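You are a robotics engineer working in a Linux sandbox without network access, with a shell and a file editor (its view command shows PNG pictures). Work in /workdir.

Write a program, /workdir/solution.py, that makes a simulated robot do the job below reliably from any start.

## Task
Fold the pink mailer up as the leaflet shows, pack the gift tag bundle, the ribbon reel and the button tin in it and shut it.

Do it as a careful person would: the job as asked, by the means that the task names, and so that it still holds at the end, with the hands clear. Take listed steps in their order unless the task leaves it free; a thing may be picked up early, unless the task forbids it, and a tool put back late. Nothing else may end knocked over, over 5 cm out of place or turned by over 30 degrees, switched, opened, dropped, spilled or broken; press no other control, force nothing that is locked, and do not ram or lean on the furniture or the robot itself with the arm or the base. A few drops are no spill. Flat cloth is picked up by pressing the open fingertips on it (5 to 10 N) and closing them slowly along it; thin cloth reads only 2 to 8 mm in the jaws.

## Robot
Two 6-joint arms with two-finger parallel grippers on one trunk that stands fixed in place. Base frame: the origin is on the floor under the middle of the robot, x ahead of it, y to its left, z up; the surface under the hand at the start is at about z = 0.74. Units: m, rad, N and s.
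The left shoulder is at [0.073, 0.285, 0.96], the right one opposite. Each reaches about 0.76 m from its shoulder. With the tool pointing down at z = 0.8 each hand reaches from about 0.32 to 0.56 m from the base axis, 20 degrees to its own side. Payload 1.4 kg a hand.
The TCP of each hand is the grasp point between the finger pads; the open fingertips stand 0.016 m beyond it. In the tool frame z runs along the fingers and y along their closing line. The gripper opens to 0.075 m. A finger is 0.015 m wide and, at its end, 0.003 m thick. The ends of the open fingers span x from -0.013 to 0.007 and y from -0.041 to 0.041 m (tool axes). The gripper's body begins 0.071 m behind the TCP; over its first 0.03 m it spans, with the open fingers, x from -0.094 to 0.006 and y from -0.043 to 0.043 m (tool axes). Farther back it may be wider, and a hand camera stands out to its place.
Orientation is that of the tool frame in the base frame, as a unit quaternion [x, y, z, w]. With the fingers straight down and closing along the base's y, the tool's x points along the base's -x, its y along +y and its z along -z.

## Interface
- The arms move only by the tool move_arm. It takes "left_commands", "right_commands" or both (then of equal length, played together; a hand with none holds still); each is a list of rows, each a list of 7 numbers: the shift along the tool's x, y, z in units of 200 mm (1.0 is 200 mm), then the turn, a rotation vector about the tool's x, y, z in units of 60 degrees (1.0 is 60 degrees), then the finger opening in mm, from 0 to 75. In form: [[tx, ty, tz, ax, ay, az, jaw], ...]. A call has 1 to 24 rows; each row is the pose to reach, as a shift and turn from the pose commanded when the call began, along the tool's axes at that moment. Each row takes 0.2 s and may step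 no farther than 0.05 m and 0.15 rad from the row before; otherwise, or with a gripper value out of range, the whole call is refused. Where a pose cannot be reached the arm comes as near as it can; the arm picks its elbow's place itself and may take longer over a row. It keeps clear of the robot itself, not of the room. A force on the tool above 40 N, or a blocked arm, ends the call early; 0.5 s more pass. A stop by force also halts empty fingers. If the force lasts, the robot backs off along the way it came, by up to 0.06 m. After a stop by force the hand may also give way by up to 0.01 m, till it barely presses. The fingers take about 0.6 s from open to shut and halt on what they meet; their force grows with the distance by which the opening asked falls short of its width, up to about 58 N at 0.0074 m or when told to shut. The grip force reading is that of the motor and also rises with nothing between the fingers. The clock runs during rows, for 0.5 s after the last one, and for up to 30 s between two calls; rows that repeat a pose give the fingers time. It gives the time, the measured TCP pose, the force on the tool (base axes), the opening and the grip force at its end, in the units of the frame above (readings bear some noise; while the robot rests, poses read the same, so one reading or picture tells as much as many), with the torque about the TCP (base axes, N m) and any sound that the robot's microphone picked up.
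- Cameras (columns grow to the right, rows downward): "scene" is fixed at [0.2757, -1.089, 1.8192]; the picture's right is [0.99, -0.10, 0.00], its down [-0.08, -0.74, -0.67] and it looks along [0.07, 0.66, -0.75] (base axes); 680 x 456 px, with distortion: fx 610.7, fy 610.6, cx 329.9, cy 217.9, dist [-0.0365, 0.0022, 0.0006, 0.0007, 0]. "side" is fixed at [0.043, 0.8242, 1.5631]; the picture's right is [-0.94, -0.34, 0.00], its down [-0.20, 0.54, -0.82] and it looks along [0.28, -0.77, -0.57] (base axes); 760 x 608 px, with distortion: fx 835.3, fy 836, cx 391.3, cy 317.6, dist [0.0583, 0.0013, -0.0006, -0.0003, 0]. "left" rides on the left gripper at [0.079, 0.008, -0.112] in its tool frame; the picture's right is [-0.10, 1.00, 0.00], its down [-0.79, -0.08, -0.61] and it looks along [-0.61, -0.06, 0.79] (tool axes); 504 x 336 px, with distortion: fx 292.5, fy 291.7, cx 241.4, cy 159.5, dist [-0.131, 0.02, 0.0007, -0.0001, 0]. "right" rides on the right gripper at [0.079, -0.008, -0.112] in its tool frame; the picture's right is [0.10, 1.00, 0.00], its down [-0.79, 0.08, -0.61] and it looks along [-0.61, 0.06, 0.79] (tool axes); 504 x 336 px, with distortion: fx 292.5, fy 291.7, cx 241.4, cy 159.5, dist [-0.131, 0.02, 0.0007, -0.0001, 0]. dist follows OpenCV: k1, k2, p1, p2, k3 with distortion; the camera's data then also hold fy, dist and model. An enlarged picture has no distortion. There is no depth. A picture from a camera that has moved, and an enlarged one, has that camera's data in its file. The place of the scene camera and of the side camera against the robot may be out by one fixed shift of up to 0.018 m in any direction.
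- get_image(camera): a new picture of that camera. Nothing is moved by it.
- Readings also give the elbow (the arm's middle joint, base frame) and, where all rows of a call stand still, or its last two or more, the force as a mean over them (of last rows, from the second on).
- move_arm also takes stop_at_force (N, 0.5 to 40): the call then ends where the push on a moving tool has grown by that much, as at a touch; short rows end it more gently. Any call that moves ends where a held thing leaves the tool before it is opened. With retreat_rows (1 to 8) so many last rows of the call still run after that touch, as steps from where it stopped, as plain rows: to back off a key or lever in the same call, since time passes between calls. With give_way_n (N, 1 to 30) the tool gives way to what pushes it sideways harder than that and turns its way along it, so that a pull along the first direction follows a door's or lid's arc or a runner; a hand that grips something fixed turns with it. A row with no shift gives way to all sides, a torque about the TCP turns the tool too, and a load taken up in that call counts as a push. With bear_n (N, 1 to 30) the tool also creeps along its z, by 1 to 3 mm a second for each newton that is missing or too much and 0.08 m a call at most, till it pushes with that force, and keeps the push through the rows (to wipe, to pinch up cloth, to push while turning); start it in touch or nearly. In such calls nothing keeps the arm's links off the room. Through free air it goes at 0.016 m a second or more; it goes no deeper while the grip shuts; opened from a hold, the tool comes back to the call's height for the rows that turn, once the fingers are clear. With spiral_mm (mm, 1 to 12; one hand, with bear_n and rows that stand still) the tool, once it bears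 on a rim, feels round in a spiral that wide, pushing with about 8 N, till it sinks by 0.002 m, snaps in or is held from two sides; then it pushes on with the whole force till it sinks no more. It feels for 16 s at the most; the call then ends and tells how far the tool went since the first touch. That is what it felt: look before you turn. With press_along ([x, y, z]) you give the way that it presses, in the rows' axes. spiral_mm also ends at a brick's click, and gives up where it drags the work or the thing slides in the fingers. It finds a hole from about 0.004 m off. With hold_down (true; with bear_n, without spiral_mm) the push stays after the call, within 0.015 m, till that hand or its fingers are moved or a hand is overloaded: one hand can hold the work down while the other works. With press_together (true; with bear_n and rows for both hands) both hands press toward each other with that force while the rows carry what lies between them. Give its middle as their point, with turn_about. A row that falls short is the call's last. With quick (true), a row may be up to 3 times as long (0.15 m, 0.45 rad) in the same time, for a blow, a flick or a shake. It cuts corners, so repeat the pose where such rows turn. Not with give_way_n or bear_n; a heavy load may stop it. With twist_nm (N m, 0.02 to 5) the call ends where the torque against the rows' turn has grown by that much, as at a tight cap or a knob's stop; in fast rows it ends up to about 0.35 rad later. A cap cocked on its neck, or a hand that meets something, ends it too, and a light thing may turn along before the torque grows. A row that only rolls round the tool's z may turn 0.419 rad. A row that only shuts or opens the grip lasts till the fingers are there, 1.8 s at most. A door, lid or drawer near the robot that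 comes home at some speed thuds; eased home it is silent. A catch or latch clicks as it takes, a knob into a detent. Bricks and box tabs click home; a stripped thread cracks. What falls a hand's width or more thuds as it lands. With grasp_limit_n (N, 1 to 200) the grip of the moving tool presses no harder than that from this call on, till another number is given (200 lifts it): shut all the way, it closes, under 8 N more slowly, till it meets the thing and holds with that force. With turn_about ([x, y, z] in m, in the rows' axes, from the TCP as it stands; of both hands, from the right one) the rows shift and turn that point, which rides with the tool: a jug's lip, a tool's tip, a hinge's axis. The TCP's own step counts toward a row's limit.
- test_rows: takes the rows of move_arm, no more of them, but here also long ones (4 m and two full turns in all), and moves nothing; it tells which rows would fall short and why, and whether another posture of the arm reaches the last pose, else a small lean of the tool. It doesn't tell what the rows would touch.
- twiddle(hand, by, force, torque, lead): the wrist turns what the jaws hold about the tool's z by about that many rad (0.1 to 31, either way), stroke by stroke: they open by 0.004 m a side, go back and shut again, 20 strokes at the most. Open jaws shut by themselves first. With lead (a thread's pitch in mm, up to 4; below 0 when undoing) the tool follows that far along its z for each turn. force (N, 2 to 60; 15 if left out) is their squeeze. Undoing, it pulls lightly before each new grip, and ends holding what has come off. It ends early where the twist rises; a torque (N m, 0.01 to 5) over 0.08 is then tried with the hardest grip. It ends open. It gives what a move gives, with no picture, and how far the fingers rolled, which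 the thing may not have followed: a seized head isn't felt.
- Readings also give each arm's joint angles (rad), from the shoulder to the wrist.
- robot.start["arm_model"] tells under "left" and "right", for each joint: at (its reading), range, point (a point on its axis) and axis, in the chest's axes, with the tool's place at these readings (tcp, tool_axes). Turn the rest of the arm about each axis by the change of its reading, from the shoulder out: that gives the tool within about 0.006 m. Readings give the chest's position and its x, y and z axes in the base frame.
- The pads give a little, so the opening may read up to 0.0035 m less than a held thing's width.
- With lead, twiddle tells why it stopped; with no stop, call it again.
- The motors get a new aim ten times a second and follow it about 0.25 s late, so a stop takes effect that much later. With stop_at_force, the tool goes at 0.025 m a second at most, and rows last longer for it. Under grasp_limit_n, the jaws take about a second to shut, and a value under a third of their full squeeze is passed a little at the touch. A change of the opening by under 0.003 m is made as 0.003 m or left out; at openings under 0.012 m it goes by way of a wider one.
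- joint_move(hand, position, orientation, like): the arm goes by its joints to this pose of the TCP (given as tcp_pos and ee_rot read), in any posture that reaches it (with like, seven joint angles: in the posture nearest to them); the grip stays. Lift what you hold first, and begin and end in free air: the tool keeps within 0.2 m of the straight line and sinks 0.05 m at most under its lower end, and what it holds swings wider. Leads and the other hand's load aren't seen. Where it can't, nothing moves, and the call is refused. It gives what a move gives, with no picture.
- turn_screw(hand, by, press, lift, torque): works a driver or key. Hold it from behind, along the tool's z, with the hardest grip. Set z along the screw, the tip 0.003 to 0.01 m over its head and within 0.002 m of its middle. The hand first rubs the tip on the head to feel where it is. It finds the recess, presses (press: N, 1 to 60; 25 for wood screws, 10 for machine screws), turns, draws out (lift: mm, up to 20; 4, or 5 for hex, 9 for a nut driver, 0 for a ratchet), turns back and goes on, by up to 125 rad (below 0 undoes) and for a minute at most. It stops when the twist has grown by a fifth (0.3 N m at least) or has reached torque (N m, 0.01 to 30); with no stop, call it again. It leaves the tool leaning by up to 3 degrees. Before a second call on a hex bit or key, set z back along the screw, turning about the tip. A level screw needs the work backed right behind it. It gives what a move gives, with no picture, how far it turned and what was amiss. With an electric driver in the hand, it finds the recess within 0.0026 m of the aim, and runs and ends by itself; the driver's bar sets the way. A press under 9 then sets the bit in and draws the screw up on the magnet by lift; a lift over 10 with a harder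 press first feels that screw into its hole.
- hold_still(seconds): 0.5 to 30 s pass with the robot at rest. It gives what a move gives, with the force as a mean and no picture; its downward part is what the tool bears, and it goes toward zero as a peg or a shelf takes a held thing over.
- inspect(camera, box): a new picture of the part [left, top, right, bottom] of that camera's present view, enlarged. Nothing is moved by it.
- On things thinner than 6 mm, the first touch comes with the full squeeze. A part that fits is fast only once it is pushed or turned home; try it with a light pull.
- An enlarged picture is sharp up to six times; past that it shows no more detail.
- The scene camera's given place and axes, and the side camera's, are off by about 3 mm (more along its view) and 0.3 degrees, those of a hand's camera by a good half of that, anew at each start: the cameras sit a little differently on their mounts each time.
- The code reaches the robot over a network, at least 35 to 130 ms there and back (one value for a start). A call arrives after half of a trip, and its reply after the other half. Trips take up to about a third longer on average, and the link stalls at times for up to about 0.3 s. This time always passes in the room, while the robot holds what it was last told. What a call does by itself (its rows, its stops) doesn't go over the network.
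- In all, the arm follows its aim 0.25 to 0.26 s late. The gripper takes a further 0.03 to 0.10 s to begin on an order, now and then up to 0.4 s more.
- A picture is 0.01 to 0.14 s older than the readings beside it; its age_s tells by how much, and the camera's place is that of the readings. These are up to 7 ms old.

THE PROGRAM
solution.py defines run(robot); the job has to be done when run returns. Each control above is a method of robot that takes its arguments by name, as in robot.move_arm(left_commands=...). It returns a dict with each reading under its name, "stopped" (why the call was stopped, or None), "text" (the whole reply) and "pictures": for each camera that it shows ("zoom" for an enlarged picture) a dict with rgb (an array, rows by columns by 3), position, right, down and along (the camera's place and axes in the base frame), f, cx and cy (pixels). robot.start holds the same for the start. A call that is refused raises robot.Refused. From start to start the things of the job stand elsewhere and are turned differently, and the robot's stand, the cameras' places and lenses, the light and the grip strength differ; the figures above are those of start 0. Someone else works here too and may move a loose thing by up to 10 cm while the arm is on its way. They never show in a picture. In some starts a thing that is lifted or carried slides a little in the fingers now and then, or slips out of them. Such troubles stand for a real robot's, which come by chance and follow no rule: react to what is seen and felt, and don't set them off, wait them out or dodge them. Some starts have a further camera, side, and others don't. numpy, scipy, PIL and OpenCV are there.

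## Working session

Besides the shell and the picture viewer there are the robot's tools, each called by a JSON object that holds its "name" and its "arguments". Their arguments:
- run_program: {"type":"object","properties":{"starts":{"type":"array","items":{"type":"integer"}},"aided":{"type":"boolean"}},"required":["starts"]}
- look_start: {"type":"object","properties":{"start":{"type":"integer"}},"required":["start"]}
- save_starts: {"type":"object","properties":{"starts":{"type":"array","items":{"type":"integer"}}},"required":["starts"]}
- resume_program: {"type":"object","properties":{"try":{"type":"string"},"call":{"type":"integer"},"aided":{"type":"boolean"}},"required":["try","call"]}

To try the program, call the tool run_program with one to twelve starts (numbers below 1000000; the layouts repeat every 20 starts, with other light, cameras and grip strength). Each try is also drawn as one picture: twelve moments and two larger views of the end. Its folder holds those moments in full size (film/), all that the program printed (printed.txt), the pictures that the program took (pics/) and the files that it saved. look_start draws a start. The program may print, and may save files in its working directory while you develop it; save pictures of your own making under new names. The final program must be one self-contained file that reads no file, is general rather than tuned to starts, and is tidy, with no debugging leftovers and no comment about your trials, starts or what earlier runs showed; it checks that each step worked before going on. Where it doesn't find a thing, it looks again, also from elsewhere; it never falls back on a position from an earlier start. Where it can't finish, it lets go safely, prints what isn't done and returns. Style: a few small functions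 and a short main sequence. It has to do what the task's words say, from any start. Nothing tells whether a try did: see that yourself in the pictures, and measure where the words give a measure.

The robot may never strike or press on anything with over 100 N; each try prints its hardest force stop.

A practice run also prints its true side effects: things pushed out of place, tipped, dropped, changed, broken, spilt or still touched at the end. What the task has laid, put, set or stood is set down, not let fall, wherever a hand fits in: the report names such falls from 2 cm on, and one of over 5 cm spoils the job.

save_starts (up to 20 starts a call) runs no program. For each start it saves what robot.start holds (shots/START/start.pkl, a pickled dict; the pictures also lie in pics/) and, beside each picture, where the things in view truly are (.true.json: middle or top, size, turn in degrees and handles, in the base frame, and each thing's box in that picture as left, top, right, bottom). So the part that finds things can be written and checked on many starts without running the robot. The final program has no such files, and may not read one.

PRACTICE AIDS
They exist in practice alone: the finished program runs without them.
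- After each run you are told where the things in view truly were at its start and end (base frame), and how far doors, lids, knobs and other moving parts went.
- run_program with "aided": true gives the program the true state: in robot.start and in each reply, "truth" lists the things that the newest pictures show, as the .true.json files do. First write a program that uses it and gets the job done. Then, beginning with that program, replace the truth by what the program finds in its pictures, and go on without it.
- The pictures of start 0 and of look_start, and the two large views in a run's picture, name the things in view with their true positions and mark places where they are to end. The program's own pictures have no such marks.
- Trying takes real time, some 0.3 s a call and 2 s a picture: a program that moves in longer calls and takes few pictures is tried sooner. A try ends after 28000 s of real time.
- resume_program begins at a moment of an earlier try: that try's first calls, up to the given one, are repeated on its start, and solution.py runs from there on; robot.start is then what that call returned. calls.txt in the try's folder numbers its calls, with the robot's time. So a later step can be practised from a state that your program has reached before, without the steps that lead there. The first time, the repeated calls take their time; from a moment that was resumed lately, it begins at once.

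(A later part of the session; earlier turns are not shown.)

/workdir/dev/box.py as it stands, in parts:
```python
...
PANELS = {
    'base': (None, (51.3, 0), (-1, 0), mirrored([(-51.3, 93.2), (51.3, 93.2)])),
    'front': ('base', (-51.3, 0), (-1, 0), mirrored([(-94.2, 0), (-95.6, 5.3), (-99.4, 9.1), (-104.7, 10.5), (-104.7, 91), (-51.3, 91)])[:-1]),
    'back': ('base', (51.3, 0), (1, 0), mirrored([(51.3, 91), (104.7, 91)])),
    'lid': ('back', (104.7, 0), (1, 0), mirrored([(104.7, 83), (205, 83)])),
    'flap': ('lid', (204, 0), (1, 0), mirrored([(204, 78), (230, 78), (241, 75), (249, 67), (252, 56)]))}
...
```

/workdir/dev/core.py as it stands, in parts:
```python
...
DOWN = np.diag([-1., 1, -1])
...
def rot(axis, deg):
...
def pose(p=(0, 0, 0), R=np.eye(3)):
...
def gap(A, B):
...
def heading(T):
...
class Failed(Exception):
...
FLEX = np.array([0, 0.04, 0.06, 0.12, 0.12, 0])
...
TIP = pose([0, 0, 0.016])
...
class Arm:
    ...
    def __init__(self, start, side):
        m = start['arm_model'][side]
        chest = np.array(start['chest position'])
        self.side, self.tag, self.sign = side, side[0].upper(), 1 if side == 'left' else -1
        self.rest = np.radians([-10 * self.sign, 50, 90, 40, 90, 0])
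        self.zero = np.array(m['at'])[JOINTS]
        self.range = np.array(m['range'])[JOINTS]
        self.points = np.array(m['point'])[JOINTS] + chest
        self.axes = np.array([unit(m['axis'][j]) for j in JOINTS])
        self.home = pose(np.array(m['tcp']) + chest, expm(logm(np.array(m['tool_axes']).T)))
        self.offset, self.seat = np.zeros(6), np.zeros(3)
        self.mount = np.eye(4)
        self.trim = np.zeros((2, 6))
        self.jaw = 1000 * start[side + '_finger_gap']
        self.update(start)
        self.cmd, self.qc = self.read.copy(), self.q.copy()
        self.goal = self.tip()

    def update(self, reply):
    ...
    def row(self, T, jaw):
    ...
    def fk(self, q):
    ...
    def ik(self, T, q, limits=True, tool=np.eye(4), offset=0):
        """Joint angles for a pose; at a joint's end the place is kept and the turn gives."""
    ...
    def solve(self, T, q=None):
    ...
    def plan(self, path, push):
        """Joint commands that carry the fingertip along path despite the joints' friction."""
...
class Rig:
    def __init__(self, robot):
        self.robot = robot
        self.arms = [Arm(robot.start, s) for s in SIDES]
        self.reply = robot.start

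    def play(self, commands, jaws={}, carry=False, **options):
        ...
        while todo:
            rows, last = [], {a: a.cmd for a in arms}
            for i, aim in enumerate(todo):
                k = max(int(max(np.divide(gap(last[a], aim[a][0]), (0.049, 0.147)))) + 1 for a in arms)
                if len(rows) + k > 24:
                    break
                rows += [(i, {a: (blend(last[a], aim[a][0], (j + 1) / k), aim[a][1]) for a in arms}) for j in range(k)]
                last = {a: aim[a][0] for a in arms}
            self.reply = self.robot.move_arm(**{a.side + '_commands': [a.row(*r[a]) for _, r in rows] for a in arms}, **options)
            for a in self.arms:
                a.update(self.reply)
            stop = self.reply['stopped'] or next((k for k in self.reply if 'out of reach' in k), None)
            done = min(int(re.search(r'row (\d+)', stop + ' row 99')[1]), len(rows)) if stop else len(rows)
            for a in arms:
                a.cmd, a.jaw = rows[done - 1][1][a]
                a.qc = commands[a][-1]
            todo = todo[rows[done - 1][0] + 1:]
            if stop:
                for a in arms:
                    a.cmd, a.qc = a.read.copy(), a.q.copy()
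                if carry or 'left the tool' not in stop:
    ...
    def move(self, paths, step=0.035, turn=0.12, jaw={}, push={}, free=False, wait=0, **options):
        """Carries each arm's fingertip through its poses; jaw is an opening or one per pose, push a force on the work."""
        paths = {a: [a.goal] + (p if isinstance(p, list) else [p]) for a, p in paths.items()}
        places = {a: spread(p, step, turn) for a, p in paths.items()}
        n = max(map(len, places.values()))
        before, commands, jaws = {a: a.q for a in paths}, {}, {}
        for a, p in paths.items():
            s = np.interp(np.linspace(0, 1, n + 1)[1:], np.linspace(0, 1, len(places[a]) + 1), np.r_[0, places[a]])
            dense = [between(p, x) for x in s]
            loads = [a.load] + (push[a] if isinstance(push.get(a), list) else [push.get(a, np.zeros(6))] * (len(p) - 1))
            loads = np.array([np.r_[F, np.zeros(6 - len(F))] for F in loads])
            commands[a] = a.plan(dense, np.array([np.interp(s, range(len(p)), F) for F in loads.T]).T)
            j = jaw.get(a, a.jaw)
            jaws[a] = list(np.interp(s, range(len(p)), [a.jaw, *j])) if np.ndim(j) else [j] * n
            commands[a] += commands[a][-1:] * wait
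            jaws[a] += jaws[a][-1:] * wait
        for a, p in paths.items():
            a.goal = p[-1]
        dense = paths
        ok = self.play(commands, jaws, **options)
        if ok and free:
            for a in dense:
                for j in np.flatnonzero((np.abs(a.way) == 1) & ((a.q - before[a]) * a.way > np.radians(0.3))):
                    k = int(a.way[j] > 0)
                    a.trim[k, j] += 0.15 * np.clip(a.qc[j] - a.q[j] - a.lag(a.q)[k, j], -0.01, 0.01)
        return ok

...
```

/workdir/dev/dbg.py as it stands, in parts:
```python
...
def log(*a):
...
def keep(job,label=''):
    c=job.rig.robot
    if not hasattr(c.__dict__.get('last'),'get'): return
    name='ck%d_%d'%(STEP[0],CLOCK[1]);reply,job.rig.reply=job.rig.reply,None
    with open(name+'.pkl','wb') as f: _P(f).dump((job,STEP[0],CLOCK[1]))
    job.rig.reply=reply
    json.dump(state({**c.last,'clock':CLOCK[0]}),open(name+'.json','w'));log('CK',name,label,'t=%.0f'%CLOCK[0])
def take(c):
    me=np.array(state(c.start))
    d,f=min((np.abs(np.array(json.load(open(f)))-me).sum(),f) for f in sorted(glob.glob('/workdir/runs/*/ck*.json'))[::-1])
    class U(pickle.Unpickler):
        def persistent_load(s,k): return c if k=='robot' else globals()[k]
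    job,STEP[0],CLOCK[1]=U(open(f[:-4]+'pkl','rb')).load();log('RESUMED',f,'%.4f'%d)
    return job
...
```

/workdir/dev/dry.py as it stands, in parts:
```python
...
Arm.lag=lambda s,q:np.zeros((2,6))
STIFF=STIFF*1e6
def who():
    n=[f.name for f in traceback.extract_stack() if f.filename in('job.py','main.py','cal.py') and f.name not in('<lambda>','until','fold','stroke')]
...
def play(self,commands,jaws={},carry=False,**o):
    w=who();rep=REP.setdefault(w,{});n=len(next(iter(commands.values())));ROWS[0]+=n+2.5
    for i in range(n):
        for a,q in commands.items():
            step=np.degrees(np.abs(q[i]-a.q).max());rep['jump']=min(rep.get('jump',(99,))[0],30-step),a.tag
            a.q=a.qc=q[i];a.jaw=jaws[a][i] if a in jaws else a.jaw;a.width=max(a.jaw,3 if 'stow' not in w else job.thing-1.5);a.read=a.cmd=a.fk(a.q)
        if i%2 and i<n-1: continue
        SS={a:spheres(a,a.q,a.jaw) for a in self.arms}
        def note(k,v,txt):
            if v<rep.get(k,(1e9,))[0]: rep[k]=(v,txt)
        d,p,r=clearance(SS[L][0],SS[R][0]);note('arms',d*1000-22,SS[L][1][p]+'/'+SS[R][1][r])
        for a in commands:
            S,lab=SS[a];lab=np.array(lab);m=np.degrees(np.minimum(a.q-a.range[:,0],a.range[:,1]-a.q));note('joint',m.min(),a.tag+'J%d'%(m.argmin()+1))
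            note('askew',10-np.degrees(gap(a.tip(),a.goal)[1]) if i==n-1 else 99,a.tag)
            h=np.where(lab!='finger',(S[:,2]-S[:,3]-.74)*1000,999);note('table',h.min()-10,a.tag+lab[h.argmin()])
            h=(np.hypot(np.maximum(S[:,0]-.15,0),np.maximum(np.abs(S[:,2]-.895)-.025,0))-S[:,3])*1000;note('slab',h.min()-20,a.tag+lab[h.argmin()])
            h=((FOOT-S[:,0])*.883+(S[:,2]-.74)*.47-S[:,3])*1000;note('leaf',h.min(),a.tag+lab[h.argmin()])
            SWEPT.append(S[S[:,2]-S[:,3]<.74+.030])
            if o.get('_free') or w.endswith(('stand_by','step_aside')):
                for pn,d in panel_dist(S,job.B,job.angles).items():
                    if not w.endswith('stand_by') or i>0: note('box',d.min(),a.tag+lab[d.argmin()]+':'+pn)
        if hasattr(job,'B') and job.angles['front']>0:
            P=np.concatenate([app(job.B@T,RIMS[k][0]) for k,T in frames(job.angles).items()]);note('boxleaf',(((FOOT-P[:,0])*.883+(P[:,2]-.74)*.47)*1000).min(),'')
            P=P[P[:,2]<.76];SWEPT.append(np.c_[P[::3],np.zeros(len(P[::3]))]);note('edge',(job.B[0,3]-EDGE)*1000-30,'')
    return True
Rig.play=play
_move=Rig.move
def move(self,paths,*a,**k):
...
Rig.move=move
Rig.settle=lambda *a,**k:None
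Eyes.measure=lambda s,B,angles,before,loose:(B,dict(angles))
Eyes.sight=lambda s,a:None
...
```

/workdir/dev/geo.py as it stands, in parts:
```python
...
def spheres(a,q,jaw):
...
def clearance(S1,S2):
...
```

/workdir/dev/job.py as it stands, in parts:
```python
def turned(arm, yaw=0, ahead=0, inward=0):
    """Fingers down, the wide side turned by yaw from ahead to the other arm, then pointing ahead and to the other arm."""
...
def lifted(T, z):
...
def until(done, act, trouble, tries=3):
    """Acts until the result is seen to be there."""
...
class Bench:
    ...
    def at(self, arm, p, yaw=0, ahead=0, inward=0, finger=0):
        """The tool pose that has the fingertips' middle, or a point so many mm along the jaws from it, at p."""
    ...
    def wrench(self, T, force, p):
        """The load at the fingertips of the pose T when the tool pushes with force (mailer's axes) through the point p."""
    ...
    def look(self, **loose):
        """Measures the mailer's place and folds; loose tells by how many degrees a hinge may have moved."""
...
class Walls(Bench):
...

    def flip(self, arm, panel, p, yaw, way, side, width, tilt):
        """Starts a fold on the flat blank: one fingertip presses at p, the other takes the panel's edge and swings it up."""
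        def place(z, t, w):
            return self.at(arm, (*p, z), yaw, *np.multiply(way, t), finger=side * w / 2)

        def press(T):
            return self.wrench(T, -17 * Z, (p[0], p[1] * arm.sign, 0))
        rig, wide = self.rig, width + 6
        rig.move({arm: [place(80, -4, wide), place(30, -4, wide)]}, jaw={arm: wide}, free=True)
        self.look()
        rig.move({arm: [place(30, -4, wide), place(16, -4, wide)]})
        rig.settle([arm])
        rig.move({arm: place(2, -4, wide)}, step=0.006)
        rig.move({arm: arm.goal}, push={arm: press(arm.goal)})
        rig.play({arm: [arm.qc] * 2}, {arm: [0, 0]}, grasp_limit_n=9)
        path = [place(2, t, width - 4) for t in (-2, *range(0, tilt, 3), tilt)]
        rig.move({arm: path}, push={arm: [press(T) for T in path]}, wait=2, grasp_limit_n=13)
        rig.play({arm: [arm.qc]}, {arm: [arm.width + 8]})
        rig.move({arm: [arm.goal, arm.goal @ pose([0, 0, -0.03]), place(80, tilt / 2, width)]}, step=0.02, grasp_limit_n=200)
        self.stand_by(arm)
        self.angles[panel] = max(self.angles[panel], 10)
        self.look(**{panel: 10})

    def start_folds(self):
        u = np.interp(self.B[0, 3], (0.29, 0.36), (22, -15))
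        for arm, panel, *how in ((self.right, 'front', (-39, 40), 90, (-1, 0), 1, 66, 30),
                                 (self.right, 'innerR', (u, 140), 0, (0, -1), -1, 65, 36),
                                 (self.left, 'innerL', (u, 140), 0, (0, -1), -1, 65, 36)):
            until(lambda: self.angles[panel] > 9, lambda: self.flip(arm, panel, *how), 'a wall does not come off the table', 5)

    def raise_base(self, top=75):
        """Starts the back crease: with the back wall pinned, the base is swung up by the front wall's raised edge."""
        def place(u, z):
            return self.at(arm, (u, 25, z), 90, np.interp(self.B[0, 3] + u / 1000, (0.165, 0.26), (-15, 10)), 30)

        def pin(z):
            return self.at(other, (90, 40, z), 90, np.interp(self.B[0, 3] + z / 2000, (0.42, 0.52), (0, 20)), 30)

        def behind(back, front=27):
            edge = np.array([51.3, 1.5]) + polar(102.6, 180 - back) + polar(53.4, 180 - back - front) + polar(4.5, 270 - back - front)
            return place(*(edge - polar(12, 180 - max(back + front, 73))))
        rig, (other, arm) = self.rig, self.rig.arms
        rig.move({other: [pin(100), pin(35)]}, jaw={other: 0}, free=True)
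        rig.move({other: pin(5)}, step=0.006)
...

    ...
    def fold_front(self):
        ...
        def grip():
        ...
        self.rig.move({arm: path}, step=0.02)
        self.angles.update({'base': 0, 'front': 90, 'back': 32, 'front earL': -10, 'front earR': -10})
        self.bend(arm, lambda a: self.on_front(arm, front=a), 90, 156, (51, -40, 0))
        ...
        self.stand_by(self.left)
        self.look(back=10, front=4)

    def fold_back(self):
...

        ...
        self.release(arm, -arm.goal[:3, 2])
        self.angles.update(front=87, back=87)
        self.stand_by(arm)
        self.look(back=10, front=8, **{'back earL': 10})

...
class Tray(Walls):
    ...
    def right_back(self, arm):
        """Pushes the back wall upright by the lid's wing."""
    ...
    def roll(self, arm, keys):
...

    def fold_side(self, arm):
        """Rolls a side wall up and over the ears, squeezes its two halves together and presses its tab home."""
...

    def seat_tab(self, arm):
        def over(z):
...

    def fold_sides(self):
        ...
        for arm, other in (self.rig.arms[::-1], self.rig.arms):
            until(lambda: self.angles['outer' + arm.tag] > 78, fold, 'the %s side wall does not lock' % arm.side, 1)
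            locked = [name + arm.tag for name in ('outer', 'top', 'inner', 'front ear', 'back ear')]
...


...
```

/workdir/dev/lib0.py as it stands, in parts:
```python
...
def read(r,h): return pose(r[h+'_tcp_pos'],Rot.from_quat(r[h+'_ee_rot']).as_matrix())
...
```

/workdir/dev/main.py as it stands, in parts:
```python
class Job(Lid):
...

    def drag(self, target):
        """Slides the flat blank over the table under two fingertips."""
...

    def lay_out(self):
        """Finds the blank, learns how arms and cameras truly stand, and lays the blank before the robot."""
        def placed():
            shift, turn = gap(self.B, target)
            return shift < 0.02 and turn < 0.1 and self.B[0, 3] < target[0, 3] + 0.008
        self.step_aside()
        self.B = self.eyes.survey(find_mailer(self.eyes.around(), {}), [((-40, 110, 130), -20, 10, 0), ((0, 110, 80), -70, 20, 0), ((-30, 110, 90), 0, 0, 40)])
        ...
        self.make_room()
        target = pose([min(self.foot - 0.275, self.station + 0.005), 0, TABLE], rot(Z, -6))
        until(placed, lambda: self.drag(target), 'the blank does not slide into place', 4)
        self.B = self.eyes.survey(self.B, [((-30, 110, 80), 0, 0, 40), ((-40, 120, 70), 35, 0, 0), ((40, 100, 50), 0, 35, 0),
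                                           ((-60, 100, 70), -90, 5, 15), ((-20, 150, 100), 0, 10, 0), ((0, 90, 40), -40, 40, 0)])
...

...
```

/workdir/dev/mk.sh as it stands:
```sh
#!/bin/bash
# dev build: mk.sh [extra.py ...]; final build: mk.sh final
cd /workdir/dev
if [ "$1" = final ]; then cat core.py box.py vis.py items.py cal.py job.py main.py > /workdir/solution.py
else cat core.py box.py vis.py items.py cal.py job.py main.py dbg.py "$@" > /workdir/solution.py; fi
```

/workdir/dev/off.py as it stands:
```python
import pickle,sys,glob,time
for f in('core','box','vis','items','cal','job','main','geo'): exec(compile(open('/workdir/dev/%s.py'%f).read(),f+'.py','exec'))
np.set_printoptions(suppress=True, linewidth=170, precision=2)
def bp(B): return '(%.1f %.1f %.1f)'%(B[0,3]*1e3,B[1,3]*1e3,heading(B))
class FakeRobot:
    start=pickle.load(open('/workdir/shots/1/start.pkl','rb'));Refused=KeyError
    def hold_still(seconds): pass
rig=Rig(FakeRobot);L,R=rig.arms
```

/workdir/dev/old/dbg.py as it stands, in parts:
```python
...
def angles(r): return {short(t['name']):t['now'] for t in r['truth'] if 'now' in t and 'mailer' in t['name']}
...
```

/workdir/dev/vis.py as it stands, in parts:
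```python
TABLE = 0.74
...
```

```bash
cd /workdir/dev; cat >> off.py <<'E'
def load(f):
    class U(pickle.Unpickler):
        def persistent_load(s,k): return FakeRobot if k=='robot' else globals()[k]
    return U(open(glob.glob('/workdir/runs/'+f+'*.pkl')[0],'rb')).load()[0]
def slab(a,q,jaw):
    S,lab=spheres(a,q,jaw);h=(np.hypot(np.maximum(S[:,0]-.15,0),np.maximum(np.abs(S[:,2]-.895)-.025,0))-S[:,3])*1000
    return round(h.min()),lab[h.argmin()],(S[h.argmin()]*1000).round()
E
cat > /tmp/t.py <<'E'
exec(open('/workdir/dev/off.py').read())
job=load('063_start6/ck1');a=job.right
for x in(.330,.3214):
    job.B=pose([x,-.0145,.74],rot(Z,-1.7));T=job.at(a,(-39,40,2),90,4,0,finger=36)
    a.q=a.solve(lifted(T,.01),a.rest)[0]
    q=a.plan([T],[job.wrench(T,-17*Z,(-39,-40,0))])[0]
    print(slab(a,a.q,72),slab(a,q,72),(a.fk(q)@TIP)[:3,3],T[:3,3],np.degrees(q-a.q),np.degrees(q))
E
python3 /tmp/t.py; sed -n 79,100p ../runs/063_start6/calls.txt | tr '\n' ';'; grep -h 'HEARD' ../runs/063_start6/log.txt
```

```text
(55, 'cyl', array([234.,  -5., 921.,  29.])) (43, 'j4', array([217.,  -8., 957.,  34.])) [ 0.22 -0.07  0.7 ] [ 0.25 -0.05  0.74] [ 0.04  7.13  3.19 -5.19 -7.34  0.42] [ 59.64  39.4  119.62  24.12  88.32 -30.76]
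(47, 'cyl', array([226.,  -5., 921.,  29.])) (36, 'j4', array([209.,  -8., 958.,  34.])) [ 0.21 -0.07  0.7 ] [ 0.25 -0.05  0.74] [ 0.04  7.06  3.14 -5.38 -7.3   0.43] [ 60.89  38.66 120.76  23.49  88.4  -29.5 ]
79 92.0 s move_arm;80 93.0 s move_arm;81 94.2 s move_arm;82 95.2 s move_arm;83 101.0 s move_arm;84 105.8 s move_arm;85 106.9 s move_arm;86 108.9 s move_arm;87 110.7 s move_arm;88 110.8 s inspect;89 110.9 s inspect;90 111.0 s get_image;91 111.1 s get_image;92 113.7 s move_arm;93 113.8 s inspect;94 113.9 s inspect;95 114.1 s get_image;96 114.2 s get_image;97 115.6 s move_arm;98 116.6 s move_arm;99 117.8 s move_arm;100 118.8 s move_arm; 100 HEARD start_folds/flip right hand out of reach, approached as far as the arm can row 2 (row 2: the arm would meet the robot's body; short by 0.026 m and 0.087 ra
```

```bash
cd /workdir/dev; cat > x2.py <<'E'
def run(robot):
    rig=Rig(robot);L,R=rig.arms;out=[];rng=np.random.default_rng(0)
    rig.move({L:pose([.3,.45,.95],DOWN),R:pose([.36,-.15,.85],DOWN)})
    for k in range(260):
        yaw=rng.choice([90,90,0,-62,50,125]);ahead=rng.uniform(-15,25);inward=rng.uniform(-10,45);y=rng.uniform(-.22,.04);z=rng.uniform(.69,.86)
        Ts=[pose([x,y,z],turned(R,yaw,ahead,inward)) for x in np.arange(.40,.115,-.012)]
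        rows=[];qs=[];q=R.rest
        for T in Ts:
            q,e=R.ik(T,q,tool=TIP)
            if e[0]>.001 or e[1]>.01: break
            qs.append(q);rows.append(R.row(R.fk(q),70))
        if len(rows)<5: continue
        try: r=robot.test_rows(right_commands=rows)
        except robot.Refused as e: print(e);continue
        out.append((qs,r['text']))
    pickle.dump(out,open('probe.pkl','wb'));print(out[0][1][:300])
E
./mk.sh x2.py
```

```text
(no output)
```

{"name": "run_program", "arguments": {"starts": [6], "aided": true}}

```text
start 6: the program ran to its end; ended at 32 s after 256 calls; force stops 0; side effects: none; picture: runs/068_start6/film.png
truly, at the start (base frame, m): pink mailer middle [0.325, -0.115, 0.741], turned -77.0 degrees; gift tag bundle middle [0.388, 0.077, 0.748], turned 170.0 degrees; pink mailer inside top [0.328, -0.114, 0.743], turned -77.0 degrees; ribbon reel middle [0.343, -0.409, 0.748], turned 61.0 degrees; button tin middle [0.423, -0.36, 0.748], turned 21.0 degrees; pink mailer left outer wall middle [0.297, 0.002, 0.741], turned to -0.0 degrees (shut 90.0, open 0.0); pink mailer right front ear middle [0.275, -0.242, 0.741], turned to -0.0 degrees (shut 90.0, open 0.0); pink mailer left wall top middle [0.291, 0.031, 0.741], turned to -0.0 degrees (shut 90.0, open 0.0); pink mailer left front ear middle [0.225, -0.023, 0.741], turned to -0.0 degrees (shut 90.0, open 0.0); pink mailer left inner wall middle [0.284, 0.059, 0.741], turned to -0.0 degrees (shut 90.0, open 0.0); pink mailer right wall top middle [0.358, -0.261, 0.741], turned to -0.0 degrees (shut 90.0, open 0.0); pink mailer right inner wall middle [0.365, -0.289, 0.741], turned to 0.0 degrees (shut 90.0, open 0.0); pink mailer right outer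 wall middle [0.352, -0.232, 0.741], turned to -0.0 degrees (shut 90.0, open 0.0); pink mailer left back ear middle [0.374, 0.012, 0.741], turned to 0.0 degrees (shut 90.0, open 0.0); pink mailer front wall middle [0.249, -0.132, 0.741], turned to 0.0 degrees (shut 90.0, open 0.0); pink mailer back wall middle [0.401, -0.097, 0.741], turned to -0.0 degrees (shut 90.0, open 0.0)
truly, at the end (base frame, m): pink mailer middle [0.325, -0.115, 0.741], turned -77.0 degrees; gift tag bundle middle [0.388, 0.077, 0.748], turned 170.0 degrees; pink mailer inside top [0.328, -0.114, 0.743], turned -77.0 degrees; ribbon reel middle [0.343, -0.409, 0.748], turned 61.0 degrees; button tin middle [0.423, -0.36, 0.748], turned 21.0 degrees; pink mailer back wall middle [0.401, -0.097, 0.741], turned to -0.0 degrees (shut 90.0, open 0.0); pink mailer right back ear middle [0.425, -0.207, 0.741], turned to 0.0 degrees (shut 90.0, open 0.0); pink mailer right outer wall middle [0.352, -0.232, 0.741], turned to -0.0 degrees (shut 90.0, open 0.0); pink mailer right wall top middle [0.358, -0.261, 0.741], turned to -0.0 degrees (shut 90.0, open 0.0); pink mailer front wall middle [0.249, -0.132, 0.741], turned to 0.0 degrees (shut 90.0, open 0.0); pink mailer right front ear middle [0.275, -0.242, 0.741], turned to -0.0 degrees (shut 90.0, open 0.0); pink mailer lid middle [0.475, -0.08, 0.741], turned to -0.0 degrees (shut 90.0, open 0.0); pink mailer right lid wing middle [0.499, -0.178, 0.741], turned to 0.0 degrees (shut 90.0, open 0.0); pink mailer right inner wall middle [0.365, -0.289, 0.741], turned to 0.0 degrees (shut 90.0, open 0.0); pink mailer left back ear middle [0.374, 0.012, 0.741], turned to 0.0 degrees (shut 90.0, open 0.0); pink mailer left outer wall middle [0.297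, 0.002, 0.741], turned to -0.0 degrees (shut 90.0, open 0.0)
truly, parts that move: pink mailer left outer wall turns from 90 (shut) to 0 (open) degrees: -0 at the start, -0 to -0 on the way, -0 at the end; pink mailer right front ear turns from 90 (shut) to 0 (open) degrees: -0 at the start, -0 to -0 on the way, -0 at the end; pink mailer left wall top turns from 90 (shut) to 0 (open) degrees: -0 at the start, -0 to -0 on the way, -0 at the end; pink mailer left front ear turns from 90 (shut) to 0 (open) degrees: -0 at the start, -0 to -0 on the way, -0 at the end; pink mailer left inner wall turns from 90 (shut) to 0 (open) degrees: -0 at the start, -0 to -0 on the way, -0 at the end; pink mailer right wall top turns from 90 (shut) to 0 (open) degrees: -0 at the start, -0 to -0 on the way, -0 at the end; pink mailer right inner wall turns from 90 (shut) to 0 (open) degrees: 0 at the start, 0 to 0 on the way, 0 at the end; pink mailer right outer wall turns from 90 (shut) to 0 (open) degrees: -0 at the start, -0 to -0 on the way, -0 at the end
right hand would fall short: row 17, 18, 19, 20, 21, 22, 23, 24 (row 17: the arm would meet the robot's body; short by 0.006 m and 0.0 rad; no clear posture reaches the last pose from here)
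```

```bash
cd /workdir/dev; cat > /tmp/t.py <<'E'
exec(open('/workdir/dev/off.py').read())
FakeRobot.start=pickle.load(open('/workdir/shots/6/start.pkl','rb'));R=Rig(FakeRobot).arms[1]
D=pickle.load(open('/workdir/runs/068_start6/probe.pkl','rb'));rows=[]
labs=['finger','rail','cyl','cam','j5','j4','fore']
def cl(q):
    S,lab=spheres(R,q,70);lab=np.array(lab);h=(np.hypot(np.maximum(S[:,0]-.15,0),np.maximum(np.abs(S[:,2]-.895)-.025,0))-S[:,3])*1000
    return np.array([h[lab==l].min() for l in labs]),[S[lab==l][h[lab==l].argmin()] for l in labs]
ok=[];bad=[]
for qs,t in D:
    m=re.search(r'\(row (\d+): (.*?);',t)
    k=int(m[1])-1 if m else len(qs)
    if k>0: ok.append(cl(qs[k-1])[0])
    if m and 'body' in m[2] and k>0: bad.append((cl(qs[k]),cl(qs[k-1])[0]))
ok=np.array(ok);print(labs,'least passed',ok.min(0).round())
lo=ok.min(0)
for l in range(7):
    B=[(c[l],*(P[l][:3]*1000)) for (c,P),o in bad if (c-lo).argmin()==l]
    if B: print(labs[l],len(B),'refused at',np.percentile([b[0] for b in B],[0,25,50,75,100]).round());print(np.array(sorted(B)[-6:]).round().astype(int).tolist())
E
python3 /tmp/t.py
```

```text
['finger', 'rail', 'cyl', 'cam', 'j5', 'j4', 'fore'] least passed [-11. -13.  -1. -17.  27. -10.  15.]
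finger 103 refused at [-11. -11.  -0.   9.  35.]
[[24, 185, -97, 865], [25, 185, -172, 863], [25, 172, -80, 842], [26, 187, -89, 864], [31, 175, 56, 836], [35, 169, -110, 829]]
rail 7 refused at [-13. -12.  -7.   7.  28.]
[[-13, 147, -3, 920], [-11, 152, -209, 920], [-7, 156, 32, 915], [-4, 159, -44, 920], [19, 181, -7, 866], [28, 188, -5, 854]]
cyl 21 refused at [-6. 15. 27. 31. 50.]
[[31, 210, -140, 912], [32, 208, -258, 938], [43, 222, -139, 868], [46, 223, -102, 853], [47, 226, -235, 861], [50, 213, -98, 857]]
cam 74 refused at [-17. -11.   2.  14.  61.]
[[31, 176, -236, 829], [36, 172, -199, 821], [39, 173, -352, 819], [39, 174, -182, 819], [44, 164, -110, 810], [61, 174, -313, 796]]
j5 21 refused at [14. 30. 46. 54. 69.]
[[54, 224, 72, 959], [54, 230, 98, 945], [57, 229, 83, 958], [58, 237, -25, 927], [62, 242, 11, 912], [69, 248, 40, 934]]
j4 7 refused at [-10.   1.  10.  17.  28.]
[[-3, 170, -129, 943], [5, 164, -224, 957], [10, 180, -175, 953], [14, 191, -220, 945], [19, 197, -190, 946], [28, 187, -164, 970]]
fore 9 refused at [ 9. 42. 58. 74. 83.]
[[43, 204, -102, 976], [58, 210, -137, 992], [63, 222, -229, 987], [74, 242, 3, 979], [75, 250, -156, 965], [83, 252, -199, 979]]
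```

```bash
cd /workdir/dev; cat > /tmp/t.py <<'E'
exec(open('/workdir/dev/off.py').read())
from scipy.optimize import differential_evolution,minimize
FakeRobot.start=pickle.load(open('/workdir/shots/6/start.pkl','rb'));R=Rig(FakeRobot).arms[1]
D=pickle.load(open('/workdir/runs/068_start6/probe.pkl','rb'))
labs=['finger','rail','cyl','cam','j5','j4','fore'];ok=[];bad=[];Q=[]
for qs,t in D:
    m=re.search(r'\(row (\d+): (.*?);',t)
    k=int(m[1])-1 if m else len(qs)
    if k>0: ok.append(spheres(R,qs[k-1],70)[0])
    if m and 'body' in m[2] and k>0: bad.append(spheres(R,qs[k],70)[0]);Q.append(qs[k])
lab=np.array([labs.index(l) for l in spheres(R,R.rest,70)[1]]);ok=np.array(ok)*1000;bad=np.array(bad)*1000
def cl(S,p):
    x0,z0,z1,cx,cr=p[:5]
    d=np.hypot(np.maximum(S[...,0]-x0,0),np.maximum(np.maximum(S[...,2]-z1,z0-S[...,2]),0))
    d2=np.hypot(S[...,0]-cx,S[...,1])-cr
    return np.minimum(d,d2)-S[...,3]-p[5:][lab]
def loss(p): return (np.minimum(cl(ok,p).min(1),0)**2).sum()+(np.maximum(cl(bad,p).min(1),0)**2).sum()
r=differential_evolution(loss,[(120,190),(700,900),(900,980),(-50,120),(20,150)]+[(-30,50)]*7,maxiter=60,popsize=8,seed=1,polish=True)
print(r.fun,r.x.round());c=cl(bad,r.x);print(np.bincount(lab[c.argmin(1)]),np.percentile(c.min(1),[0,10,50,90,100]).round(),np.percentile(cl(ok,r.x).min(1),[0,5,10,50]).round())
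print([k for k in FakeRobot.start['arm_model']], FakeRobot.start['arm_model']['right'].keys())
E
time python3 /tmp/t.py
```

```text
18.858455098926783 [179. 720. 932. -36.  75. -11. -17. -24. -17. -27. -30. -18.]
[187   0   7  46   0   2] [-5. -0. -0.  0.  2.] [-3. -0. -0.  0.]
['left', 'right'] dict_keys(['at', 'range', 'point', 'axis', 'slides', 'tcp', 'tool_axes'])
real	0m13.936s
user	0m11.908s
sys	0m2.431s
```

```bash
cd /workdir/dev; cat >> geo.py <<'E'
SLACK={'finger':-11,'rail':-17,'cyl':-24,'cam':-17,'j5':-27,'j4':-30,'fore':-18}
def chest(S,lab): return (np.hypot(np.maximum(S[:,0]-.179,0),np.maximum(S[:,2]-.932,0))-S[:,3])*1000-np.array([SLACK[l] for l in lab])
E
python3 - <<'E'
d=open('dry.py').read()
d=d.replace("STIFF=STIFF*1e6\n","""FLEX=FLEX*0
_plan=Arm.plan
def plan(s,path,push):
    s.real=_plan(s,path,0*push);return _plan(s,path,push)
Arm.plan=plan
""")
d=d.replace("""            step=np.degrees(np.abs(q[i]-a.q).max());rep['jump']=min(rep.get('jump',(99,))[0],30-step),a.tag
            a.q=a.qc=q[i];""","""            a.qc=q[i];r=a.real[min(i,len(a.real)-1)] if a.real else a.q;step=np.degrees(np.abs(r-a.q).max());rep['jump']=min(rep.get('jump',(99,))[0],30-step),a.tag
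            a.q=r;""")
d=d.replace("d,p,r=clearance(SS[L][0],SS[R][0]);","CC={a:spheres(a,a.qc,a.jaw)[0] for a in self.arms};d,p,r=min(clearance(SS[L][0],SS[R][0]),clearance(CC[L],CC[R]));")
d=d.replace("h=(np.hypot(np.maximum(S[:,0]-.15,0),np.maximum(np.abs(S[:,2]-.895)-.025,0))-S[:,3])*1000;note('slab',h.min()-20,","h=np.minimum(chest(S,lab),chest(CC[a],lab));note('slab',h.min(),")
d=d.replace("m=np.degrees(np.minimum(a.q-a.range[:,0],a.range[:,1]-a.q));note","m=np.degrees(np.minimum(a.qc-a.range[:,0],a.range[:,1]-a.qc));note")
d=d.replace("    return True\nRig.play","    for a in commands: a.real=[]\n    return True\nRig.play")
d=d.replace("if hasattr(job,'B') and job.angles['front']>0:","if job.angles['front']>0 and w!='fold_front':")
d=d.replace("Rig.settle=lambda *a,**k:None","Rig.settle=lambda *a,**k:None\nRig.clicks=property(lambda s:time.time(),lambda s,v:None)")
open('dry.py','w').write(d)
c=open('core.py').read()
c=c.replace("        self.reply = robot.start\n","        self.clicks = 0\n")
c=c.replace("            self.reply = self.robot.move_arm(","            reply = self.robot.move_arm(")
c=c.replace('''                a.update(self.reply)
            stop = self.reply['stopped'] or next((k for k in self.reply if 'out of reach' in k), None)
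''','''                a.update(reply)
            self.clicks += 'click' in str(reply.get('heard'))
            stop = reply['stopped'] or next((k for k in reply if 'out of reach' in k), None)
''')
c=c.replace("        dense = paths\n","").replace("            for a in dense:","            for a in paths:")
open('core.py','w').write(c)
g=open('dbg.py').read()
g=g.replace(";reply,job.rig.reply=job.rig.reply,None","").replace("    job.rig.reply=reply\n","")
g=g.replace("log('RESUMED',f,'%.4f'%d)","log('RESUMED',f,'%.4f'%d);job.rig.clicks=0")
open('dbg.py','w').write(g)
s=open('job.py').read()
a=s.index("    def fold_side(self, arm):");b=s.index("    def seat_tab(self, arm):")
s=s[:a]+'''    def lock_tab(self, arm):
        """Squeezes a rolled wall's two halves together and rubs the inner one down into its slot."""
        rig = self.rig
        self.roll(arm, self.ROLL[12:])
        rig.move({arm: arm.goal}, jaw={arm: 0}, wait=2)
        if arm.width < 12:
            rig.move({arm: self.at(arm, (-6, 89.7, 9), 0, 30)}, wait=4, grasp_limit_n=6)
            rig.move({arm: arm.goal}, push={arm: -11 * Z}, wait=5)
            rig.move({arm: arm.goal})
        rig.move({arm: arm.goal}, jaw={arm: 24}, wait=1, grasp_limit_n=200)

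    def fold_side(self, arm):
        """Rolls a side wall up and over the ears and presses its tab home."""
        rig, clicks = self.rig, self.rig.clicks
        if self.angles['back'] < 83:
            self.right_back(arm)
        if self.angles['outer' + arm.tag] < 25:
            rig.move({arm: [self.at(arm, (-6, v, z), 0, 12, 45) for v, z in ((232, 70), (224, 22))]}, jaw={arm: 0}, step=0.025)
            rig.move({arm: self.at(arm, (-6, 219, 4), 0, 12, 45)}, step=0.006)
            self.roll(arm, self.ROLL[:12])
        else:
            rig.move({arm: self.at(arm, (-6, 105, 115), 0, 26, 35, -33)}, jaw={arm: 67}, free=True)
            self.roll(arm, np.vstack([(96, 76, 35, 26, 67, 0, 0), (70, 78, 35, 27, 67, 1, 0.5), self.ROLL[8:12]]))
        for _ in range(3):
            if rig.clicks == clicks:
                self.lock_tab(arm)
        rig.move({arm: [lifted(arm.goal, z) for z in (0.05, 0.085)]}, step=0.02)
        self.angles.update({name + arm.tag: 90 for name in ('outer', 'top', 'inner', 'front ear', 'back ear')}, back=90)
        self.seat_tab(arm)

'''+s[b:]
s=s.replace("'the %s side wall does not lock' % arm.side, 1)","'the %s side wall does not lock' % arm.side)")
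a=s.index("    def start_folds(self):");b=s.index("    def raise_base(")
s=s[:a]+'''    def start_fold(self, arm, panel, turn, *how):
        def flip():
            self.lay(turn)
            self.flip(arm, panel, *how)
        until(lambda: self.angles[panel] > 9, flip, 'a wall does not come off the table', 6)

    def start_folds(self):
        u = np.interp(self.B[0, 3], (0.29, 0.37), (26, -15))
        for arm in self.rig.arms:
            self.start_fold(arm, 'inner' + arm.tag, -3, (u, 140), 0, (0, -1), -1, 65, 36)
        self.start_fold(self.right, 'front', np.interp(self.foot, (0.56, 0.6, 0.66), (38, 20, -4)), (-39, 45), 90, (-1, 0), 1, 66, 30)

'''+s[b:]
m=open('main.py').read()
a=m.index("    def drag(self, target):");b=m.index("    def lay_out(self):")
drag=m[a:b];m=m[:a]+m[b:]
s=s.replace("    def flip(self, arm, panel, p,",drag+'''    def lay(self, turn):
        """Has the flat blank lie before the robot, turned so, and short of the leaflet."""
        def placed():
            off = (self.B - target)[:2, 3]
            return abs(off[1]) < 0.025 and -slack < off[0] < 0.01 and abs(heading(self.B) - turn) < 7
        reach = max((np.array(panel[3]) @ rot(Z, turn)[0, :2]).max() for panel in PANELS.values()) / 1000
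        target = pose([min(self.foot - reach - 0.016, self.station + 0.005), 0, TABLE], rot(Z, turn))
        slack = np.interp(self.foot, (0.6, 0.66), (0.008, 0.02))
        for _ in range(3):
            if not placed():
                self.drag(target)
        if gap(self.B, target)[0] > 0.04:
            raise Failed('the blank does not slide into place')

    def flip(self, arm, panel, p,''')
m=m.replace('''        def placed():
            shift, turn = gap(self.B, target)
            return shift < 0.02 and turn < 0.1 and self.B[0, 3] < target[0, 3] + 0.008
''','')
m=m.replace('''        target = pose([min(self.foot - 0.275, self.station + 0.005), 0, TABLE], rot(Z, -6))
        until(placed, lambda: self.drag(target), 'the blank does not slide into place', 4)
''','''        self.lay(-3)
''')
s=s.replace("'front earL': -10, 'front earR': -10}","'front earL': -26, 'front earR': -26}")
s=s.replace("self.look(back=10, front=4)","self.look(back=10, front=4, **{'front earL': 5, 'front earR': 5})")
s=s.replace("self.angles.update(front=87, back=87)","self.angles.update({'front': 90, 'back': 87, 'back earL': -10, 'back earR': -20})")
s=s.replace("self.look(back=10, front=8, **{'back earL': 10})","self.look(back=10, front=8, **{'back earL': 10, 'back earR': 10})")
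open('job.py','w').write(s);open('main.py','w').write(m)
E
cat > dryall.sh <<'E'
cd /workdir/dev
(for f in 0.56 0.605; do echo == $f; python3 dry.py $f; done) > /tmp/a.txt 2>&1 & (for f in 0.705 0.77; do echo == $f; python3 dry.py $f; done) > /tmp/b.txt 2>&1; wait; cat /tmp/a.txt /tmp/b.txt
E
bash dryall.sh
```

```text
== 0.56
FAILED right hand cannot reach [ 0.3  -0.24  0.83] [ -0.93  12.6  125.88  56.19  82.83 112.27] (np.float64(0.0017079957319389358), np.float64(0.6464567587647042)) ['<module>', 'pack', 'until', '<lambda>', 'stow', 'stow', 'move', 'move', 'plan', 'plan']
survey                     arms=6(finger/finger)
drag                       slab=0(Lcam)
flip                       arms=-37(j5/j4) joint=9(RJ4) slab=0(Rfinger)
flip/stand_by              arms=-1(finger/finger)
raise_base                 arms=14(rail/finger) box=14(Rfinger:front) boxleaf=14()
raise_base/stand_by        slab=0(Lfinger) boxleaf=14()
fold_front/pinch           boxleaf=14()
fold_front/bend            table=-7(Rrail)
fold_front/stand_by        slab=2(Lfinger) boxleaf=6()
fold_back/pinch            boxleaf=6()
let_go/release             boxleaf=6()
let_go/stand_by            boxleaf=6()
fold_back/bend             slab=7(Lj4) boxleaf=6()
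fold_back/release          boxleaf=6()
fold_ear                   slab=0(Lcam) leaf=-16(Rj5)
seat_tab                   arms=13(finger/finger) box=8(Rfinger:flap)
rows 1620.5 -> 324.1 s
== 0.605
survey                     arms=6(finger/finger)
flip                       arms=-58(rail/j5) joint=9(RJ4) slab=0(Rfinger)
flip/stand_by              arms=-11(finger/finger)
raise_base                 arms=14(rail/finger) box=14(Rfinger:front) boxleaf=14()
raise_base/stand_by        boxleaf=14()
fold_front/pinch           boxleaf=14()
fold_front/bend            table=-7(Rrail)
let_go/release             arms=-1(finger/finger)
fold_ear                   slab=5(Rcam) leaf=12(Rj5)
seat_tab                   arms=13(finger/finger) box=8(Rfinger:flap)
start_flap                 arms=3(finger/finger)
fold_flap                  arms=11(j5/finger) joint=9(RJ4)
rows 2294.5 -> 458.90000000000003 s
== 0.705
survey                     arms=3(finger/finger)
flip                       joint=9(LJ4)
raise_base                 arms=13(rail/finger) box=14(Rfinger:front)
fold_front/bend            table=-7(Rrail)
let_go/release             arms=-1(finger/finger)
fold_ear                   slab=10(Rcam)
seat_tab                   arms=13(finger/finger) box=8(Rfinger:flap)
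start_flap                 arms=3(finger/finger)
fold_flap                  arms=12(j5/finger) joint=9(RJ4)
rows 2255.5 -> 451.1 s
== 0.77
survey                     arms=1(finger/finger)
flip                       joint=9(LJ4) askew=3(R)
raise_base                 arms=9(rail/finger) box=14(Rfinger:front)
fold_front/bend            table=-7(Rrail)
let_go/release             arms=-1(finger/finger)
fold_ear                   jump=7(L) joint=9(LJ4)
seat_tab                   arms=13(finger/finger) box=8(Rfinger:flap)
start_flap                 arms=3(finger/finger)
start_flap/pinch           joint=9(RJ4)
fold_flap                  jump=4(L) arms=14(j5/finger) joint=8(RJ4)
rows 2262.5 -> 452.5 s
```

```bash
cd /workdir/dev; cat > /tmp/t.py <<'E'
exec(open('/workdir/dev/off.py').read())
from scipy.optimize import differential_evolution,minimize
FakeRobot.start=pickle.load(open('/workdir/shots/6/start.pkl','rb'));R=Rig(FakeRobot).arms[1]
D=pickle.load(open('/workdir/runs/068_start6/probe.pkl','rb'))
labs=['finger','rail','cyl','cam','j5','j4','fore'];ok=[];bad=[];Q=[]
for qs,t in D:
    m=re.search(r'\(row (\d+): (.*?);',t)
    k=int(m[1])-1 if m else len(qs)
    if k>0: ok.append(spheres(R,qs[k-1],70)[0])
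    if m and 'body' in m[2] and k>0: bad.append(spheres(R,qs[k],70)[0]);Q.append(qs[k])
lab=np.array([labs.index(l) for l in spheres(R,R.rest,70)[1]]);ok=np.array(ok)*1000;bad=np.array(bad)*1000
def cl(S,p):
    x0,z0,z1=p[:3];dx=S[...,0]-x0;dz=np.maximum(S[...,2]-z1,z0-S[...,2])
    d=np.hypot(dx.clip(0),dz.clip(0))+np.maximum(dx,dz).clip(None,0)
    return d-S[...,3]-p[3:][lab]
def loss(p): return (np.minimum(cl(ok,p).min(1),0)**2).sum()+(np.maximum(cl(bad,p).min(1),0)**2).sum()+1e-3*(p[3:]**2).sum()
r=differential_evolution(loss,[(120,190),(600,900),(900,980)]+[(-30,50)]*7,maxiter=60,popsize=8,seed=1,polish=True)
print(r.fun,r.x.round());c=cl(bad,r.x);print(np.bincount(lab[c.argmin(1)]),np.percentile(c.min(1),[0,10,50,90,100]).round(),np.percentile(cl(ok,r.x).min(1),[0,5,10,50]).round())
E
python3 /tmp/t.py
```

```text
1580.0184773173967 [190. 761. 900. -27. -30. -30. -30. -12. -25.   0.]
[179   7   3  50   3] [-16. -11.  -5.   2.   7.] [-12.  -5.  -2.   5.]
```

```bash
cd /workdir/dev; cat > /tmp/t2.py <<'E'
exec(open('/tmp/t.py').read().split('def cl(')[0])
import matplotlib
E
cat > /tmp/t2.py <<'E'
exec(open('/tmp/t.py').read().split('def cl(')[0])
rows=[]
for q,S in zip(Q,bad):
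    T=R.fk(q)@TIP;z=T[:3,2];yaw=np.degrees(np.arctan2(-T[1,0],-T[0,0]))
    m=[(S[lab==l][:,0]-S[lab==l][:,3]).argmin() for l in range(7)]
    rows.append([round(yaw/10)*10,*(T[:3,3]*1000),np.degrees(np.arcsin(z[0])),np.degrees(np.arcsin(z[1]))]+[v for l in(0,1,2,3,5) for v in(S[lab==l][m[l],0]-S[lab==l][m[l],3],S[lab==l][m[l],2])])
rows=np.array(rows).round().astype(int)
print('yaw x y z ahead inw | finger x z | rail | cyl | cam | j4')
for sel in (abs(rows[:,0]-90)<15,abs(rows[:,0])<15):
    r=rows[sel];r=r[np.argsort(r[:,3])];print(r[::3] if len(r)>50 else r[::2])
E
python3 /tmp/t2.py
```

```text
yaw x y z ahead inw | finger x z | rail | cyl | cam | j4
[[  90  208 -114  690    7   -4  144  757  154  780  157  880  182  838  143  942]
 [  80  208   11  703   -6   37  161  770  176  786  197  828  207  762  168  939]
 [  90  208   25  712   -4   29  156  781  171  800  188  842  205  793  161  960]
 [  90  208  -91  722   -6   24  160  795  175  814  194  853  210  813  174  977]
 [  90  220   13  728    1   35  162  838  175  853  187  913  210  794  152  966]
 [ 100  244 -131  731   10   40  163  829  172  845  173  904  210  845  130  957]
 [  90  232 -184  743    8   28  160  841  171  860  174  934  206  873  143  992]
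 [ 100  244 -198  750    9   30  169  846  179  865  179  938  214  877  149  996]
 [  90  220  -45  752   -2    0  166  826  180  847  195  876  216  894  182 1008]
 [  90  232 -174  756    4   31  167  859  178  877  186  945  215  884  157 1005]
 [  90  244 -130  763   19   -6  167  817  173  842  155  942  186  909  141 1004]
 [  90  220 -161  767    5   -2  157  835  168  859  173  960  197  912  158 1021]
 [  90  220   -4  770    5   10  157  852  168  874  174  969  201  895  154 1029]
 [ 100  244 -185  778   12   37  160  873  169  891  167  954  206  895  130 1011]
 [  90  208 -145  790   -6   -3  159  862  175  883  192  911  214  935  188 1042]
 [  90  208  -25  804   -6   -2  159  878  174  898  191  926  214  947  184 1057]
 [  90  220  -24  807    7   11  153  889  164  912  166 1005  196  929  144 1065]
 [ 100  232   29  812   17   19  148  890  154  913  141 1001  182  944  118 1057]
 [  90  220  -45  819    8   19  150  910  161  931  163 1016  194  957  136 1073]
 [  90  208 -146  821   -2   32  155  887  169  906  185  950  202  895  158 1070]
 [  90  232 -144  824   19   -4  154  878  160  904  140 1005  174  967  125 1067]
 [  90  196 -198  832   -5   24  147  904  162  923  181  963  197  923  171 1089]
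 [  90  220 -192  835   16   -6  146  893  153  918  140 1018  170  982  125 1080]
 [  80  196  -87  848  -12   32  157  922  175  937  199  973  205  918  186 1093]]
[[   0  268 -212  701    2   42  257  786  256  792  274  848  157  796  273  912]
 [   0  292 -125  703   18   -9  261  780  254  799  245  900  147  810  229  961]
 [   0  268  -73  706    4   -4  256  783  254  803  268  904  152  841  255  965]
 [   0  268    1  715    7   23  251  800  249  814  260  899  148  831  230  956]
 [   0  280 -201  732   10   24  258  816  254  830  261  916  153  840  239  976]
 [   0  280 -144  735    7   37  260  821  258  829  270  897  159  829  243  958]
 [   0  220 -121  745  -10   36  210  727  226  802  256  835  141  872  257  954]
 [   0  292   29  753   16   24  260  836  255  849  251  935  153  846  216  989]
 [   0  280  -43  758   16   -3  253  832  247  853  240  958  140  871  223 1019]
 [   0  184  -23  764   11    5  163  840  158  861  161  963   54  885  142 1024]
 [   0  160  -95  783   -6   32  152  766  161  846  188  883   71  910  168 1003]
 [   0  292 -127  787   15   41  256  868  253  875  253  940  157  851  212  995]
 [   0  184 -109  795   22   17  145  874  137  889  122  984   34  883   92 1038]
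 [   0  172  -54  805    6   10  158  884  154  904  166 1001   53  933  145 1061]
 [   0  172 -112  815    5   33  157  901  155  911  169  982   55  919  134 1039]
 [   0  280 -100  819   18   42  238  898  234  904  230  968  141  873  182 1018]
 [   0  172  -70  825   12    2  151  899  146  920  147 1025   40  946  129 1086]
 [   0  172 -189  829   16   12  144  908  138  926  133 1025   33  937  104 1082]
 [   0  172  -37  830   19   -2  141  902  133  922  121 1028   25  935  107 1090]
 [   0  160 -111  854   -5    6  154  852  161  944  186  973   68 1001  177 1104]]
```

```bash
cd /workdir/dev; sed -i 's/\[(120,190),(600,900),(900,980)\]+\[(-30,50)\]\*7,maxiter=60/[(130,170),(740,850),(850,900)]+[(-10,35)]*7,maxiter=80/' /tmp/t.py; python3 /tmp/t.py
```

```text
353.95266479169754 [147. 803. 850.  20.  11.  16.  14.   0.   0.   0.]
[186   5   5  46] [-16. -10.  -5.  -0.  11.] [-9. -1.  1.  6.]
```

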